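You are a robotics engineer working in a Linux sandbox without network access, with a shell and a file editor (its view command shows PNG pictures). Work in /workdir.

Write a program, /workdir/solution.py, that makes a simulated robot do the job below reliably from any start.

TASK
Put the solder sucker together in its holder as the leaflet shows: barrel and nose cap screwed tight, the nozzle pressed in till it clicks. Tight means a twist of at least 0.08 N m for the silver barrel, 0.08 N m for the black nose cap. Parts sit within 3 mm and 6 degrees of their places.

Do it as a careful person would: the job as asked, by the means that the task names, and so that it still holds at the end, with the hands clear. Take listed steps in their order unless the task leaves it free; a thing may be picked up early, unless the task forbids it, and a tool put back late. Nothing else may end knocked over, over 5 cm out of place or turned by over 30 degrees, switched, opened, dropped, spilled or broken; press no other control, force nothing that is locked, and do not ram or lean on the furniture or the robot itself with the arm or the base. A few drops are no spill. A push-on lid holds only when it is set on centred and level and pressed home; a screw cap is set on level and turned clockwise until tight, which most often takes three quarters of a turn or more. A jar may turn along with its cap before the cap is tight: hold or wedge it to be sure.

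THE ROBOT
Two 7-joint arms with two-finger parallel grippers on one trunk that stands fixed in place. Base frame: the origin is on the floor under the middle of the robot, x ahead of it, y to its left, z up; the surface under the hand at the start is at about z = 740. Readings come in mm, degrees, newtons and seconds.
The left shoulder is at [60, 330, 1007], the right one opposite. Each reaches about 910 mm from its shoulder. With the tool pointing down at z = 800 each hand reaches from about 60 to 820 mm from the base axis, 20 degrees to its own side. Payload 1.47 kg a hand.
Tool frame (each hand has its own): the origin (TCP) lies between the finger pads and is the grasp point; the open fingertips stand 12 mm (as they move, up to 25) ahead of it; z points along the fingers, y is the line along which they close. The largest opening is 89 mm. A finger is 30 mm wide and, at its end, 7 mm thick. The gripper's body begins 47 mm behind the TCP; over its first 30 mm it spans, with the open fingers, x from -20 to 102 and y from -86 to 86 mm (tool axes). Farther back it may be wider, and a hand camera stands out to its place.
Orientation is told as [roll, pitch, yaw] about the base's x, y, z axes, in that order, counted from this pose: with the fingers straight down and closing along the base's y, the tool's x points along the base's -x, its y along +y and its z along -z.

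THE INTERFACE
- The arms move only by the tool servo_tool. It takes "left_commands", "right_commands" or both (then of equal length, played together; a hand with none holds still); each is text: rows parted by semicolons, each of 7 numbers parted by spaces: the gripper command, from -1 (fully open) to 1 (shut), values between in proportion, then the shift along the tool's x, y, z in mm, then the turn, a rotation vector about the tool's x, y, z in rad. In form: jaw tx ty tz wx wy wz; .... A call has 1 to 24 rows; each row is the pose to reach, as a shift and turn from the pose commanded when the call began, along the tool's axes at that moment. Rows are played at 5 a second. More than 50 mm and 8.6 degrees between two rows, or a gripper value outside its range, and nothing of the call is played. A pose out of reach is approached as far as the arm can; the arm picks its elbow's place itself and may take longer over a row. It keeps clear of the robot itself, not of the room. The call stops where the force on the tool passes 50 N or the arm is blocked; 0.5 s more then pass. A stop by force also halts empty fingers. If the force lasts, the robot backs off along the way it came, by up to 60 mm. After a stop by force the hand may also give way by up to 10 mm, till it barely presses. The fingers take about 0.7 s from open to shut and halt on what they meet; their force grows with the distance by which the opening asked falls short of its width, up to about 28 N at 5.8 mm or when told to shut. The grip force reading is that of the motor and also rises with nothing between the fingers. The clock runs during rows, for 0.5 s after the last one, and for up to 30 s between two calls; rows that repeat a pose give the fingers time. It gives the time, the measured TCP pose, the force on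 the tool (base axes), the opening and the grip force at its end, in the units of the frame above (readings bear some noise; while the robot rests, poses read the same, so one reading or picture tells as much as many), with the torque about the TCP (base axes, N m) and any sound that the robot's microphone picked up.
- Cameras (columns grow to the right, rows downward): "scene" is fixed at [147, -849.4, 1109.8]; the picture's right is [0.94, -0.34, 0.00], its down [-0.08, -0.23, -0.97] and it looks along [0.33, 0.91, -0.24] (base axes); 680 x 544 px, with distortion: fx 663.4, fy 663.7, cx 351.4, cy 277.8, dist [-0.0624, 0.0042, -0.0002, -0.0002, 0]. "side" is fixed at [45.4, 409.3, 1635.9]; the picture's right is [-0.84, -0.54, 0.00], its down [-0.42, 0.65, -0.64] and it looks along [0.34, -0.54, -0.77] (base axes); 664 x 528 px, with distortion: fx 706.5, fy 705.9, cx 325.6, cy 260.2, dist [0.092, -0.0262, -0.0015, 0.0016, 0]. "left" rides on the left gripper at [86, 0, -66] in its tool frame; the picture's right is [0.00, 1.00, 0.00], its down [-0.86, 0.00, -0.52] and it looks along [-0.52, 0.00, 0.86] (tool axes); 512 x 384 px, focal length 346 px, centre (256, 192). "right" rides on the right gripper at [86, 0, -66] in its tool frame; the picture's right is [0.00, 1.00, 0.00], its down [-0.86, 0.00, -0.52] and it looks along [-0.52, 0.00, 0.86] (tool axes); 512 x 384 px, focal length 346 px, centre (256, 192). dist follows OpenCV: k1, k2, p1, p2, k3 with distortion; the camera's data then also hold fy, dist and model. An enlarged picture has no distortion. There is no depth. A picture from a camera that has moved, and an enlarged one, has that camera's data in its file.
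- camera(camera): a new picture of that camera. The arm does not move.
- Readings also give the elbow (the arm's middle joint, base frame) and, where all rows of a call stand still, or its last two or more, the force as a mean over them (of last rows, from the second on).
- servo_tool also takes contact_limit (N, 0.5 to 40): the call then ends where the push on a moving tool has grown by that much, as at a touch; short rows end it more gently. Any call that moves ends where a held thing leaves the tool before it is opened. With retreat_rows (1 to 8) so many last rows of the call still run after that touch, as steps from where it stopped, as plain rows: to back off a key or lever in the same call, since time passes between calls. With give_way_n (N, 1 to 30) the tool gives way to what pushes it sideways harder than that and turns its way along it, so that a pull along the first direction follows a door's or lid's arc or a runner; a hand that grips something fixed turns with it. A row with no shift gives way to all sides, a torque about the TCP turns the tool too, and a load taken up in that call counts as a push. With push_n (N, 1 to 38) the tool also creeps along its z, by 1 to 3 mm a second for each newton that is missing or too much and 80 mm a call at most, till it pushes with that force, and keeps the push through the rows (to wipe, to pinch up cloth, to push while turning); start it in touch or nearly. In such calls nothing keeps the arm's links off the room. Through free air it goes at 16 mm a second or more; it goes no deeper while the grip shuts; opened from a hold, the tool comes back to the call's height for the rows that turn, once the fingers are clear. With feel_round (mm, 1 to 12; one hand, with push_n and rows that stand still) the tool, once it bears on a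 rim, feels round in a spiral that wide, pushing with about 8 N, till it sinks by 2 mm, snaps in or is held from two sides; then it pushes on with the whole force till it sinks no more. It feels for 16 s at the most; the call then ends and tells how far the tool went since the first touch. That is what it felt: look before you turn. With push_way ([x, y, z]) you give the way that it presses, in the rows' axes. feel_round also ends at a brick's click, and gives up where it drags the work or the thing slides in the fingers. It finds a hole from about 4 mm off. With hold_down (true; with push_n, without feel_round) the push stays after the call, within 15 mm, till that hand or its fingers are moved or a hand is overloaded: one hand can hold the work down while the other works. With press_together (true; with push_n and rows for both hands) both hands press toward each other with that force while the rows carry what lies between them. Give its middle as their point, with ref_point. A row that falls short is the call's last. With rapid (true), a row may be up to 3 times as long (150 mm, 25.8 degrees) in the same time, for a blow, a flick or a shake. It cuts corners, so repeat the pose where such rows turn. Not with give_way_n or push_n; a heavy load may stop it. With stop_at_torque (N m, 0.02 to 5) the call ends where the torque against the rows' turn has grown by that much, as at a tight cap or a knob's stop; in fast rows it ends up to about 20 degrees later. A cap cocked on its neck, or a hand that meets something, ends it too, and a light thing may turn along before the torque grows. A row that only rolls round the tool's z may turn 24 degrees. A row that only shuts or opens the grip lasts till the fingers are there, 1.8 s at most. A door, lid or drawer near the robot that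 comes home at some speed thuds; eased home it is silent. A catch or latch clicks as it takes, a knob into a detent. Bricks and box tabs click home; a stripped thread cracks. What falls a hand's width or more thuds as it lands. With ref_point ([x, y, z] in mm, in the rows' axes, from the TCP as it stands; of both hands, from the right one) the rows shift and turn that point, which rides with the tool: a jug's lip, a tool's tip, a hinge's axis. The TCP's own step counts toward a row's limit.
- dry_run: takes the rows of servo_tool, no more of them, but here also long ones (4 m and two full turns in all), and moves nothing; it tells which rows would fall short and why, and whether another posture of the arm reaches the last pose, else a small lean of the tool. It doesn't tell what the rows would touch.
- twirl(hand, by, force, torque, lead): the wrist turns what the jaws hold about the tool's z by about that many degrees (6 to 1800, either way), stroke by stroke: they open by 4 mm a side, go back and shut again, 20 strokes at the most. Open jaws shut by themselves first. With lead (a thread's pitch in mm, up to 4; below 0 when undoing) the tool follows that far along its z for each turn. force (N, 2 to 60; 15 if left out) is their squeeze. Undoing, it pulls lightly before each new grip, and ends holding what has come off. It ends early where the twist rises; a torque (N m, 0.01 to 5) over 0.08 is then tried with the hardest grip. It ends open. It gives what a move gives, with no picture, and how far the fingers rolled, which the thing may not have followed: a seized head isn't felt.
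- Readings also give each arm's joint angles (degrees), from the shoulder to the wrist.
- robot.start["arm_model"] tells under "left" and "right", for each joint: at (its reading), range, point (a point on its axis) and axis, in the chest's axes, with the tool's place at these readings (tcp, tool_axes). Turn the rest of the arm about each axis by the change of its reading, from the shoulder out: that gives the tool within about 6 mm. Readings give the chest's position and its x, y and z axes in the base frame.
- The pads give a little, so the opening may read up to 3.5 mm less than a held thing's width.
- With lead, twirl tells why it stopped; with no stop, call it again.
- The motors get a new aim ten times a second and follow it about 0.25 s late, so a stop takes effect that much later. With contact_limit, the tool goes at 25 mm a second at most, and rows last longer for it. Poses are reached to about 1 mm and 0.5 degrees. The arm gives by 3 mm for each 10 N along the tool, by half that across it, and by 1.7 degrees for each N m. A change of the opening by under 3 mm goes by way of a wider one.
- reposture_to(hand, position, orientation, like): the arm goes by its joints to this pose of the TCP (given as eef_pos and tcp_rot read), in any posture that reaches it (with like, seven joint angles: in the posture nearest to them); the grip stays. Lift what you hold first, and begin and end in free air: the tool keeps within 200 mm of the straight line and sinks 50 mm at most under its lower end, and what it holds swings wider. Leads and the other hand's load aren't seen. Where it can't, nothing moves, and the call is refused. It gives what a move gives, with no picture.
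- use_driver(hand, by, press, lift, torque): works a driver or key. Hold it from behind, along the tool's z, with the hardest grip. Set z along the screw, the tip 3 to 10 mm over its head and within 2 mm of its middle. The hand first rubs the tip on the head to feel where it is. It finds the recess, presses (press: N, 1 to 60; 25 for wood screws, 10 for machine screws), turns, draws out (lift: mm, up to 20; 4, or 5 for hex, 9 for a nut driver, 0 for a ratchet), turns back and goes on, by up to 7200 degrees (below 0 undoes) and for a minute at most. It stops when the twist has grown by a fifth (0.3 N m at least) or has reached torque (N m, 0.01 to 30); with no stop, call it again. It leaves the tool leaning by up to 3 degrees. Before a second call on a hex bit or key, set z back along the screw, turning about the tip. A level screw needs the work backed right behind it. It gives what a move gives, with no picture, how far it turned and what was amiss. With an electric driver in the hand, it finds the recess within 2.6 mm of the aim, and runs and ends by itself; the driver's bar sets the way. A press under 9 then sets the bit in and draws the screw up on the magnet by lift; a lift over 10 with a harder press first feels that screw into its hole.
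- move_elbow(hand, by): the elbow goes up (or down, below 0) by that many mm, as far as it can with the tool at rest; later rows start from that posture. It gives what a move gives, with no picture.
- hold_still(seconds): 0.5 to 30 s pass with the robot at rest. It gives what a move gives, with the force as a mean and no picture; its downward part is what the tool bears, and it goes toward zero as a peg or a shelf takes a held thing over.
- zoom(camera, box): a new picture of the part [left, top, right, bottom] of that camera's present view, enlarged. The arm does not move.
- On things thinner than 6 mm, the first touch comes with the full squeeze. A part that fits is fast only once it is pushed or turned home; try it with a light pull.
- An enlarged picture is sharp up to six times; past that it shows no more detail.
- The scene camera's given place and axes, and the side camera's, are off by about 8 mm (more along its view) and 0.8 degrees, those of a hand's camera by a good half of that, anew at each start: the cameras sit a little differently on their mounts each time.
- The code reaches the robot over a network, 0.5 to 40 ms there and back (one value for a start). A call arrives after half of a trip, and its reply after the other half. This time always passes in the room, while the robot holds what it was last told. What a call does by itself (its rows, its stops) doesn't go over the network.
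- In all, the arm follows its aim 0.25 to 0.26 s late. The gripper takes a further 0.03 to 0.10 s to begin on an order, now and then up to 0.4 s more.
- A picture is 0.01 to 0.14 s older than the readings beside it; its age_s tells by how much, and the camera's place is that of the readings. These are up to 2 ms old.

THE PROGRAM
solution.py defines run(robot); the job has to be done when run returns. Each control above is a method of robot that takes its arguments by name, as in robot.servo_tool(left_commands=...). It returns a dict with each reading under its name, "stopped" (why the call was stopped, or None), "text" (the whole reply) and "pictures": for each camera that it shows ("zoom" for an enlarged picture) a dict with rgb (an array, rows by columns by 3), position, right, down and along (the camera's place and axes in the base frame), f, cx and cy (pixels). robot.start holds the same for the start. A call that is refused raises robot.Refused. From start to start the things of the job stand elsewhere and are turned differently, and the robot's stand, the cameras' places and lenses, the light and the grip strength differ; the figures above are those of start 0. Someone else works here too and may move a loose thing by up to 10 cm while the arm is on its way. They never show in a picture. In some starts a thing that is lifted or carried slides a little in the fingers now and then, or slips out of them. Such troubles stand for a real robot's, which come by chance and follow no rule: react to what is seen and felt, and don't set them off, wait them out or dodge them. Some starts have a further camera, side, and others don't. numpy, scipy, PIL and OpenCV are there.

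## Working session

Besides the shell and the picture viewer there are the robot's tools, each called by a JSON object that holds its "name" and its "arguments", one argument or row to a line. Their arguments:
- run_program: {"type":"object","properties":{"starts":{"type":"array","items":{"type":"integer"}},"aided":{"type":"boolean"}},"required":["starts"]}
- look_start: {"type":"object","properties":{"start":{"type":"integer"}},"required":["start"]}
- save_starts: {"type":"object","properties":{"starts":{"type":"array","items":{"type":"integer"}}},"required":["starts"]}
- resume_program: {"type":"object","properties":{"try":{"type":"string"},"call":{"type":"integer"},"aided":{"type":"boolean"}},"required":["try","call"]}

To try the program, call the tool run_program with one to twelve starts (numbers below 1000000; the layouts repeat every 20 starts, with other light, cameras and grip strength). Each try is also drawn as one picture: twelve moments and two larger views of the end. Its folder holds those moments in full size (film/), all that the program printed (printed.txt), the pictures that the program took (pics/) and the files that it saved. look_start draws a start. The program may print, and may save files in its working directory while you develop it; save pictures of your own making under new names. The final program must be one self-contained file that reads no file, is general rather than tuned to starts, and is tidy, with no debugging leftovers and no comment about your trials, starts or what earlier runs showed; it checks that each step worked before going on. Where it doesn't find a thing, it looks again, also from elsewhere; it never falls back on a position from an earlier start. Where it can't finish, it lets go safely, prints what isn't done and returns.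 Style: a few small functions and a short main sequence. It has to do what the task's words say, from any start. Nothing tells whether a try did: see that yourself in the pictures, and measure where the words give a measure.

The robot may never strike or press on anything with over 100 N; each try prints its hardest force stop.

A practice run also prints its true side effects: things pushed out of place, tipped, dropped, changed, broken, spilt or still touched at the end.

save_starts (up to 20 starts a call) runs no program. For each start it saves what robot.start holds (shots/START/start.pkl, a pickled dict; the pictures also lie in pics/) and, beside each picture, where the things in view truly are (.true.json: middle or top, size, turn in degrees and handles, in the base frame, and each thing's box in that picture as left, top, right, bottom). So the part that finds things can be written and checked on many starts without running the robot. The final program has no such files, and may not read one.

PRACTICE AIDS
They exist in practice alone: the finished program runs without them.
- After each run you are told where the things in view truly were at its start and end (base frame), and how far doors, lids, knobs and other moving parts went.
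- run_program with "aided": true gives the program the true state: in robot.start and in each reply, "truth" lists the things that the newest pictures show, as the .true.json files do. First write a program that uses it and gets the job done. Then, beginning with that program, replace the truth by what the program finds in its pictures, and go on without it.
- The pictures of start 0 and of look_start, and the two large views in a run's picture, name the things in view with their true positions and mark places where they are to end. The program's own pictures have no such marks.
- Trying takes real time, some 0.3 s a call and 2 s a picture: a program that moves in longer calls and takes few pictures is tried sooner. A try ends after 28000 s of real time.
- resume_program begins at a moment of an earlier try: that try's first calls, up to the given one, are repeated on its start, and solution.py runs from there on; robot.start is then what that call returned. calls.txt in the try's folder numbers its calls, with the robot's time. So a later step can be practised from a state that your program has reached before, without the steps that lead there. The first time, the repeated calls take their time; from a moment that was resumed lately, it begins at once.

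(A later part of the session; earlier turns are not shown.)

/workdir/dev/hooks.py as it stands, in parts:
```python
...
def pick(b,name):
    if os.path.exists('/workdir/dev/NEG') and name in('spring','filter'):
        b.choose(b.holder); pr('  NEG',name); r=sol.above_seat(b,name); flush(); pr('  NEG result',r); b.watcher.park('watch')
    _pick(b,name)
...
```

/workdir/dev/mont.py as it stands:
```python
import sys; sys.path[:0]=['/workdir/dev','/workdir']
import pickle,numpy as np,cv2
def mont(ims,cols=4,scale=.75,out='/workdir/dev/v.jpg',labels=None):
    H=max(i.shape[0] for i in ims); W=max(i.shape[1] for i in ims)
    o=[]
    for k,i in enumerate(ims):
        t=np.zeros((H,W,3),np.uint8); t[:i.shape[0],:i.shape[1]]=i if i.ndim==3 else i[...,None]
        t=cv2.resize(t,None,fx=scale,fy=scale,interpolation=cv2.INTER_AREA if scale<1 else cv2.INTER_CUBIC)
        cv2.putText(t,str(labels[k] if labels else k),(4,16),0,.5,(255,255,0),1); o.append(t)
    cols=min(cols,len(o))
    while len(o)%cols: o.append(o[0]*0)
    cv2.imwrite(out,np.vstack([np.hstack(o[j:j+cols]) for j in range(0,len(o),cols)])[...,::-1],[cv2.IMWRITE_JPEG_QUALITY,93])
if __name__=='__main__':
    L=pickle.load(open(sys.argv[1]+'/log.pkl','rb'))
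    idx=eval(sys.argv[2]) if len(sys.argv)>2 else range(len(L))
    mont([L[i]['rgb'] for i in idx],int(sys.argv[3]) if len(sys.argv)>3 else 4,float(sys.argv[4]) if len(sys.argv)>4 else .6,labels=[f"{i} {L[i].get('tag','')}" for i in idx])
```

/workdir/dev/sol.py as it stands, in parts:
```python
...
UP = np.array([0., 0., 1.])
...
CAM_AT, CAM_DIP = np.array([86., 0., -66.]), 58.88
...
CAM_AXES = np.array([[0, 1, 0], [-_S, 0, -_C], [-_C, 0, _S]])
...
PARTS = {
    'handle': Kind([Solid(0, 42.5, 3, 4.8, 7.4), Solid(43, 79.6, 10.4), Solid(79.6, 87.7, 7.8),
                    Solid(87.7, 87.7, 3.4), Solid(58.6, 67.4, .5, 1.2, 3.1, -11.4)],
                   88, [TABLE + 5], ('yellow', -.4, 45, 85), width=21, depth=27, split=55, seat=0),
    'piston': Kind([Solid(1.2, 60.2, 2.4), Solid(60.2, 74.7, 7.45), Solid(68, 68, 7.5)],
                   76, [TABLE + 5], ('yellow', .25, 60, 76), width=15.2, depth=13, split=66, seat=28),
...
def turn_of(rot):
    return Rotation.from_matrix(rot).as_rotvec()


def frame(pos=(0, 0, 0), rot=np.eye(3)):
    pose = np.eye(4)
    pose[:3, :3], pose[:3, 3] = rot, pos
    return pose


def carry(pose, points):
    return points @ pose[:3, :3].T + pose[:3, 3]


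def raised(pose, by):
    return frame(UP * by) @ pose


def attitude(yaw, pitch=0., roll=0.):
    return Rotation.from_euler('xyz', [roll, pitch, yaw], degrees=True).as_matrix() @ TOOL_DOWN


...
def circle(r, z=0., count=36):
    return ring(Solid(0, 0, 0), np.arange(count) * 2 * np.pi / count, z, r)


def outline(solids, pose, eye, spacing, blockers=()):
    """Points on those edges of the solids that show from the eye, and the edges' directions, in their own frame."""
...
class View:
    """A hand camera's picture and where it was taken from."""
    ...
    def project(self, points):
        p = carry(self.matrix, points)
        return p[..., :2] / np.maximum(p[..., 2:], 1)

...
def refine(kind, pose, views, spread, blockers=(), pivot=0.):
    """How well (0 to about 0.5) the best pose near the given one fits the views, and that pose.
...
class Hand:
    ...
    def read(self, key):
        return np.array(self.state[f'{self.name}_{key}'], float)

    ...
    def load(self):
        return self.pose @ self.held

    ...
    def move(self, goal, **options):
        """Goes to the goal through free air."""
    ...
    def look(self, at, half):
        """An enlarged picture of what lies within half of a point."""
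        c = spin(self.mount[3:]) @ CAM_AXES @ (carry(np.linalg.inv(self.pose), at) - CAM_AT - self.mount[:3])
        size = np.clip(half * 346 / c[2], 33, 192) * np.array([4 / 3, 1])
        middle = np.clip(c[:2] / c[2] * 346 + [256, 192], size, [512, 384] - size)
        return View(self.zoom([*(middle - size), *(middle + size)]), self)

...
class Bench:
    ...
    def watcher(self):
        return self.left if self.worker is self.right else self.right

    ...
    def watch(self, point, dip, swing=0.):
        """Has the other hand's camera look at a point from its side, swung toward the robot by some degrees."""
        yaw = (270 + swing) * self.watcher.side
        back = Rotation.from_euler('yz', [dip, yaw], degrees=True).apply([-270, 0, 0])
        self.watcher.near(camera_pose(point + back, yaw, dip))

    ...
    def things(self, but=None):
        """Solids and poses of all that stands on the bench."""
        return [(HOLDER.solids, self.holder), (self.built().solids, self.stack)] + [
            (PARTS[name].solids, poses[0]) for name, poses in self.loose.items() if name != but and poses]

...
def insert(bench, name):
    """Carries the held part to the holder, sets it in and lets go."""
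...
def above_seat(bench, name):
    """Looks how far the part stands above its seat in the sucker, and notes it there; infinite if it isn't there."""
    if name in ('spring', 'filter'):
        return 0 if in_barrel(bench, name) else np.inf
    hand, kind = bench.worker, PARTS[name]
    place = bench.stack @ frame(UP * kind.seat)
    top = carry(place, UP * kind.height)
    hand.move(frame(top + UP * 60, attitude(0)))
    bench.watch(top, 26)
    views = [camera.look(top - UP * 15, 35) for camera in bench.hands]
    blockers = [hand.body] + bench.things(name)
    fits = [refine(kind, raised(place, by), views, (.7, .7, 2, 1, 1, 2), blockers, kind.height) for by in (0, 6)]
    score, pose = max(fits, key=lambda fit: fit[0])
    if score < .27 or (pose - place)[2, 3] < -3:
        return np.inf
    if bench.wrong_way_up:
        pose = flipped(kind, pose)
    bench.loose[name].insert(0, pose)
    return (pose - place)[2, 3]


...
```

View /workdir/dev/v.jpg

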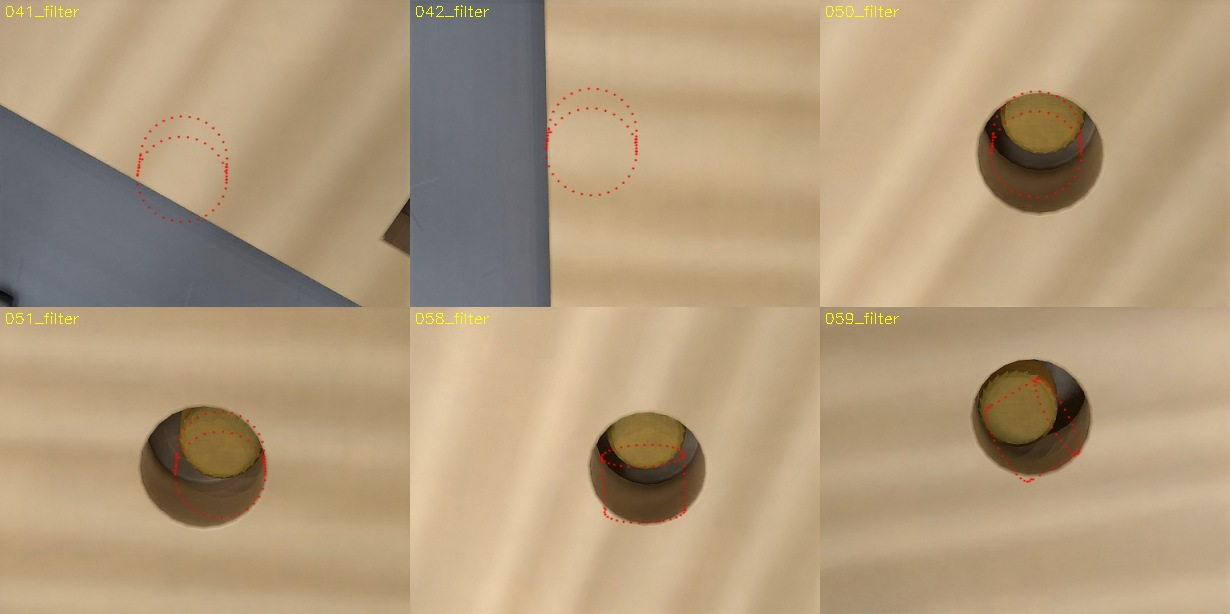

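```bash
cd /workdir; cat > dev/t21.py <<'E'
import sys,pickle,json,glob,re
sys.path.insert(0,'/workdir/dev')
import numpy as np,cv2,sol
from sol import *
from mont import mont
np.set_printoptions(precision=2,suppress=True,linewidth=200)
class H: pass
def mounts(d):
    views=pickle.load(open(d+'/ov1.pkl','rb'))[0]; M={}
    for v in views:
        m=np.zeros(6); m[:3]=carry(np.linalg.inv(v.tool),v.pos)-CAM_AT
        K=np.array([[v.f,0,v.centre[0]],[0,v.f,v.centre[1]],[0,0,1]])
        m[3:]=turn_of(np.linalg.inv(K)@v.matrix[:,:3]@v.tool[:3,:3]@CAM_AXES.T); M[v.hand]=m
    return M
def view(d,i,name,M):
    pic=json.load(open(f'{d}/pics/{i:03d}_zoom.json')); pic['rgb']=cv2.imread(f'{d}/pics/{i:03d}_zoom.png')[...,::-1].copy()
    R=np.array([pic['right'],pic['down'],pic['along']]).T@CAM_AXES
    h=H(); h.name=name; h.mount=M[name]; h.pos=np.array(pic['position'])-R@CAM_AT
    return View(pic,h)
def overlay(v,solids,pose,blockers=()):
    im=v.rgb.copy()
    for u in v.project(carry(pose,outline(solids,pose,v.pos,1.,blockers)[0])):
        cv2.circle(im,tuple(np.rint(u*16).astype(int).tolist()),12,(255,0,0),-1,cv2.LINE_AA,4)
    return im
if __name__=='__main__':
  ims=[]
  for s,pairs,xy in ((152,[(560,561),(608,609)],(535,-150)),(157,[(545,546),(592,593),(596,597)],(535,-50))):
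    M=mounts(f'runs/038_start{s}'); print(M)
    for a,b in pairs:
        d=f'runs/037_start{s}'; vs=[view(d,a,'left',M),view(d,b,'right',M)]
        print(' tool',vs[1].tool[:3,3], 'implied stack foot', vs[1].tool[:3,3]-[0,0,60+185])
        kind=PARTS['nozzle']
        solids=[x._replace(z0=x.z0+PARTS[n].seat,z1=x.z1+PARTS[n].seat) for n in ('handle','piston','barrel','cap') for x in PARTS[n].solids]
        for dz in (-1,-.5,0,.5,1,1.5):
            stack=frame([*xy,748+dz]); place=stack@frame(UP*157)
            fits=[refine(kind,raised(place,by),vs,(.7,.7,2,1,1,2),[(solids,stack)],28) for by in (0,6)]
            print(s,a,dz,[(round(float(sc),2),p[:3,3]) for sc,p in fits])
        ims+=[overlay(v,kind.solids,fits[0][1],[(solids,stack)]) for v in vs]
  mont(ims,4,.7)
E
python dev/t21.py
```

```text
{'left': array([-1.36,  1.75, -2.78, -0.  ,  0.  , -0.  ]), 'right': array([ 3.43, -1.4 , -2.57,  0.  , -0.01,  0.  ])}
 tool [ 534.22 -149.91  995.06] implied stack foot [ 534.22 -149.91  750.06]
152 560 -1 [(0.23, array([ 534.22, -149.47,  905.28])), (0.25, array([ 534.37, -149.43,  907.95]))]
152 560 -0.5 [(0.23, array([ 534.22, -149.53,  905.29])), (0.25, array([ 534.31, -149.43,  907.97]))]
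152 560 0 [(0.23, array([ 534.21, -149.53,  905.29])), (0.25, array([ 534.39, -149.41,  907.97]))]
152 560 0.5 [(0.23, array([ 534.24, -149.55,  905.31])), (0.23, array([ 534.21, -149.51,  905.28]))]
152 560 1 [(0.24, array([ 534.15, -149.57,  905.29])), (0.24, array([ 534.18, -149.54,  905.3 ]))]
152 560 1.5 [(0.26, array([ 534.39, -149.4 ,  908.04])), (0.26, array([ 534.38, -149.42,  908.08]))]
 tool [ 535.56 -149.16  993.46] implied stack foot [ 535.56 -149.16  748.46]
152 608 -1 [(0.24, array([ 534.36, -149.59,  905.1 ])), (0.26, array([ 534.46, -149.6 ,  908.68]))]
152 608 -0.5 [(0.23, array([ 534.4 , -149.59,  905.08])), (0.26, array([ 534.46, -149.6 ,  908.69]))]
152 608 0 [(0.24, array([ 534.35, -149.58,  905.09])), (0.26, array([ 534.46, -149.61,  908.67]))]
152 608 0.5 [(0.24, array([ 534.37, -149.6 ,  905.08])), (0.23, array([ 534.38, -149.63,  905.16]))]
152 608 1 [(0.25, array([ 534.36, -149.67,  905.13])), (0.25, array([ 534.37, -149.7 ,  905.2 ]))]
152 608 1.5 [(0.26, array([ 534.58, -149.59,  908.15])), (0.27, array([ 534.46, -149.61,  908.68]))]
{'left': array([ 2.92,  4.23, -2.84,  0.  ,  0.  ,  0.  ]), 'right': array([ 4.88,  4.85, -3.73,  0.01,  0.  , -0.01])}
 tool [533.82 -50.25 994.23] implied stack foot [533.82 -50.25 749.23]
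157 545 -1 [(0.28, array([534.7 , -49.84, 905.04])), (0.28, array([534.71, -49.83, 905.04]))]
157 545 -0.5 [(0.28, array([534.7 , -49.86, 905.04])), (0.28, array([534.71, -49.84, 905.04]))]
157 545 0 [(0.28, array([534.72, -49.83, 905.04])), (0.28, array([534.71, -49.83, 905.04]))]
157 545 0.5 [(0.28, array([534.7 , -49.85, 905.05])), (0.28, array([534.71, -49.85, 905.06]))]
157 545 1 [(0.27, array([534.73, -49.92, 905.12])), (0.28, array([534.73, -49.91, 905.11]))]
157 545 1.5 [(0.27, array([534.69, -49.88, 905.11])), (0.28, array([534.65, -49.92, 905.13]))]
 tool [532.92 -50.61 992.07] implied stack foot [532.92 -50.61 747.07]
157 592 -1 [(0.34, array([534.66, -49.89, 905.03])), (0.34, array([534.65, -49.87, 905.03]))]
157 592 -0.5 [(0.34, array([534.67, -49.88, 905.03])), (0.34, array([534.65, -49.88, 905.03]))]
157 592 0 [(0.34, array([534.66, -49.91, 905.03])), (0.34, array([534.63, -49.85, 905.02]))]
157 592 0.5 [(0.35, array([534.65, -49.88, 905.01])), (0.35, array([534.62, -49.88, 905.03]))]
157 592 1 [(0.35, array([534.68, -49.93, 905.07])), (0.35, array([534.7 , -49.93, 905.08]))]
157 592 1.5 [(0.35, array([534.7 , -49.93, 905.08])), (0.35, array([534.68, -49.92, 905.07]))]
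 tool [534.4  -50.17 994.88] implied stack foot [534.4  -50.17 749.88]
157 596 -1 [(0.3, array([534.79, -50.06, 905.22])), (0.3, array([534.83, -50.03, 905.23]))]
157 596 -0.5 [(0.3, array([534.83, -50.06, 905.21])), (0.3, array([534.8 , -50.03, 905.24]))]
157 596 0 [(0.3, array([534.83, -50.06, 905.23])), (0.3, array([534.83, -50.02, 905.22]))]
157 596 0.5 [(0.3, array([534.83, -50.02, 905.23])), (0.3, array([534.8 , -50.02, 905.24]))]
157 596 1 [(0.29, array([534.72, -50.1 , 905.27])), (0.3, array([534.68, -50.08, 905.32]))]
157 596 1.5 [(0.3, array([534.72, -50.01, 905.33])), (0.3, array([534.72, -50.05, 905.34]))]
```

```bash
cd /workdir; python - <<'E'
p='dev/sol.py'; s=open(p).read()
old=s[s.index("    hand.move(frame(top + UP * 60, attitude(0)))\n    bench.watch(top, 26)"):s.index("    if bench.wrong_way_up:\n        pose = flipped")]
new='''    hand.move(frame(top + UP * 60, attitude(0)))
    from_above, blockers, fits = hand.look(top - UP * 15, 35), [hand.body] + bench.things(name), []
    for stand in ((26, 0), (26, 20), (20, 0)):
        bench.watch(top, *stand)
        views = [from_above, bench.watcher.look(top - UP * 15, 35)]
        fits += [refine(kind, raised(place, by), views, (.7, .7, 2, 1, 1, 2), blockers, kind.height) for by in (0, 6)]
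        score, pose = max(fits, key=lambda fit: fit[0])
        if score > .33:
            break
    if score < .24 or (pose - place)[2, 3] < -3:
        return np.inf
'''
s=s.replace(old,new); open(p,'w').write(s)
E
grep -n "def above_seat" -A26 dev/sol.py; cat dev/x_slip.py; cat dev/f.py
```

```text
943:def above_seat(bench, name):
944-    """Looks how far the part stands above its seat in the sucker, and notes it there; infinite if it isn't there."""
945-    if name in ('spring', 'filter'):
946-        return 0 if in_barrel(bench, name) else np.inf
947-    hand, kind = bench.worker, PARTS[name]
948-    place = bench.stack @ frame(UP * kind.seat)
949-    top = carry(place, UP * kind.height)
950-    hand.move(frame(top + UP * 60, attitude(0)))
951-    from_above, blockers, fits = hand.look(top - UP * 15, 35), [hand.body] + bench.things(name), []
952-    for stand in ((26, 0), (26, 20), (20, 0)):
953-        bench.watch(top, *stand)
954-        views = [from_above, bench.watcher.look(top - UP * 15, 35)]
955-        fits += [refine(kind, raised(place, by), views, (.7, .7, 2, 1, 1, 2), blockers, kind.height) for by in (0, 6)]
956-        score, pose = max(fits, key=lambda fit: fit[0])
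957-        if score > .33:
958-            break
959-    if score < .24 or (pose - place)[2, 3] < -3:
960-        return np.inf
961-    if bench.wrong_way_up:
962-        pose = flipped(kind, pose)
963-    bench.loose[name].insert(0, pose)
964-    return (pose - place)[2, 3]
965-
966-
967-def put_back(bench, name):
968-    """Sets a part that is still held down where it was taken from, and opens the fingers."""
969-    hand, kind, place = bench.worker, PARTS[name], bench.worker.taken_from
import sys,os; sys.path.insert(0,'/workdir/dev')
import hooks, sol, pickle, numpy as np
from sol import *
PLAN=eval(open('/workdir/dev/plan.txt').read())
def lay(bench,name,rng,how):
    h=bench.worker; kind=PARTS[name]
    if how=='flip':
        home=h.taken_from; h.held=flipped(kind,h.held)
        giver=h; giver.park('watch'); sol.lies,old=(lambda p:False),sol.lies
        PARTS[name]=kind._replace(split=min(kind.split,kind.height-kind.depth-4))
        sol.hand_over(bench,name); sol.lies=old; PARTS[name]=kind
        h=bench.worker; h.taken_from=home; sol.put_back(bench,name); return
    if how=='loose':
        mouth=bench.built().height
        h.move(frame([*bench.stack[:2,3],h.pos[2]],attitude(0)),step=20)
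        h.move(aligned(h,bench.stack@frame(UP*(mouth+16)),False)); sol.measure(bench,name)
        h.move(aligned(h,bench.stack@frame(UP*(mouth+8)),False))
        h.move(aligned(h,bench.stack@frame(UP*(mouth+2)),False)); h.settle(aligned(h,bench.stack@frame(UP*(mouth+.8)),False),.3)
        h.release(kind); return
    if how=='drop':
        goal=frame([*bench.stack[:2,3],h.pos[2]],h.pose[:3,:3]); d=(goal-h.pose)*rng.uniform(.3,.7)
        h.slide(h.pose+d*.5,hold=0); h.jaw=1-2*(kind.width+6)/89; h.held=None; h.slide(h.pose+d*.5); return
    best=None
    for _ in range(400):
        p=np.array([rng.uniform(380,560),rng.uniform(-200,120),TABLE])
        if h.reach(p)>600: continue
        room=min([np.linalg.norm((pl[:3,3]-p)[:2])-25 for _,pl in bench.things(name)]+[gap_to(BLOCK_PLAN,bench.block,p[None]).min()])
        if best is None or min(room,110)>best[0]: best=(min(room,110),p)
    yaw=h.side*rng.uniform(60,200); p=best[1]
    if how=='head':
        h.held=flipped(kind,h.held); h.park('watch'); sol.lies,old=(lambda p:False),sol.lies
        PARTS[name]=kind._replace(width=5,split=50,depth=22)
        sol.hand_over(bench,name); sol.lies=old; PARTS[name]=kind
        h=bench.worker; h.taken_from=frame(p); sol.put_back(bench,name); return
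    rot=attitude(yaw,66 if kind.height>20 else 76); z=kind.height*.4+34 if kind.height>20 else 42
    if name in('cap','filter'): h.held=h.held
    h.move(frame([*p[:2],1000],attitude(yaw))); h.move(frame([*p[:2],1000],rot))
    h.near(frame(p+UP*(z-10)-rot[:,2]*(26+kind.height*.3),rot)); h.grip(kind.width+14); h.held=None; h.grip(kind.width+14)
    h.near(raised(h.pose,120)); h.near(frame(h.pos,attitude(yaw)))
def run(robot):
    start=int(os.getcwd().split('start')[-1]) if 'start' in os.getcwd() else None
    key=min(PLAN,key=lambda k:np.linalg.norm(np.subtract(__import__('truth').start(k%20)['left_eef_pos'],robot.start['left_eef_pos']))) if start not in PLAN else start
    todo=dict(PLAN[key]); rng=np.random.default_rng(key); ins=sol.insert
    def insert(bench,name):
        if name in todo and todo[name]!='tip':
            how=todo.pop(name); hooks.pr('  SABOTAGE',name,how); lay(bench,name,rng,how); raise Trouble('sabotage')
        ins(bench,name)
    sol.insert=insert; tk=sol.take
    def take(hand,name,pose,grasp):
        if todo.get(name)=='tip':
            todo.pop(name); hooks.pr('  SABOTAGE tip'); kind=PARTS[name]; PARTS[name]=kind._replace(width=6)
            w=tk(hand,name,raised(pose,8),raised(grasp,8)); PARTS[name]=kind; return w
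        return tk(hand,name,pose,grasp)
    sol.take=take
    hooks.run(robot)
import sys,glob,re
# compact fit summary: name score moved-top
for d in sorted(glob.glob(f'/workdir/runs/{sys.argv[1]}*'),key=lambda d:int(d.split('start')[1])):
    t=open(d+'/o.txt').read(); out=[]; last=None
    for m in re.finditer(r'fit (\w+) (\S+) foot \[(.*?)\] axis \[(.*?)\] yaw (\S+) \| moved \[(.*?)\] top \[(.*?)\]|heard: (\w+)|rolled: (\d+)|>> (.*)',t):
        if m[1]:
            top=[float(v) for v in m[7].split()]
            out.append((f'\n  {m[1]}:' if m[1] not in(last,'stack') else ' s' if m[1]=='stack' else '')+f" {m[2][1:]}({(top[0]**2+top[1]**2)**.5:.0f},{top[2]:.0f})")
            if m[1]!='stack': last=m[1]
        else: out.append(' '+(m[8] or m[9] or '>>'+m[10][:150]))
    print(d.split('/')[-1],''.join(out).replace('\n ',' |' if len(sys.argv)<3 else '\n '))
```

```bash
cd /workdir; sed -i "s/if os.path.exists('\/workdir\/dev\/NEG') and name in('spring','filter'):/if os.path.exists('\/workdir\/dev\/NEG') and name not in('spring','filter'):/" dev/hooks.py; grep -n NEG dev/hooks.py; touch dev/NEG; cp dev/wrap.py solution.py; cat solution.py
```

```text
55:    if os.path.exists('/workdir/dev/NEG') and name not in('spring','filter'):
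56:        b.choose(b.holder); pr('  NEG',name); r=sol.above_seat(b,name); flush(); pr('  NEG result',r); b.watcher.park('watch')
import sys; sys.path.insert(0,'/workdir/dev')
from hooks import run
```

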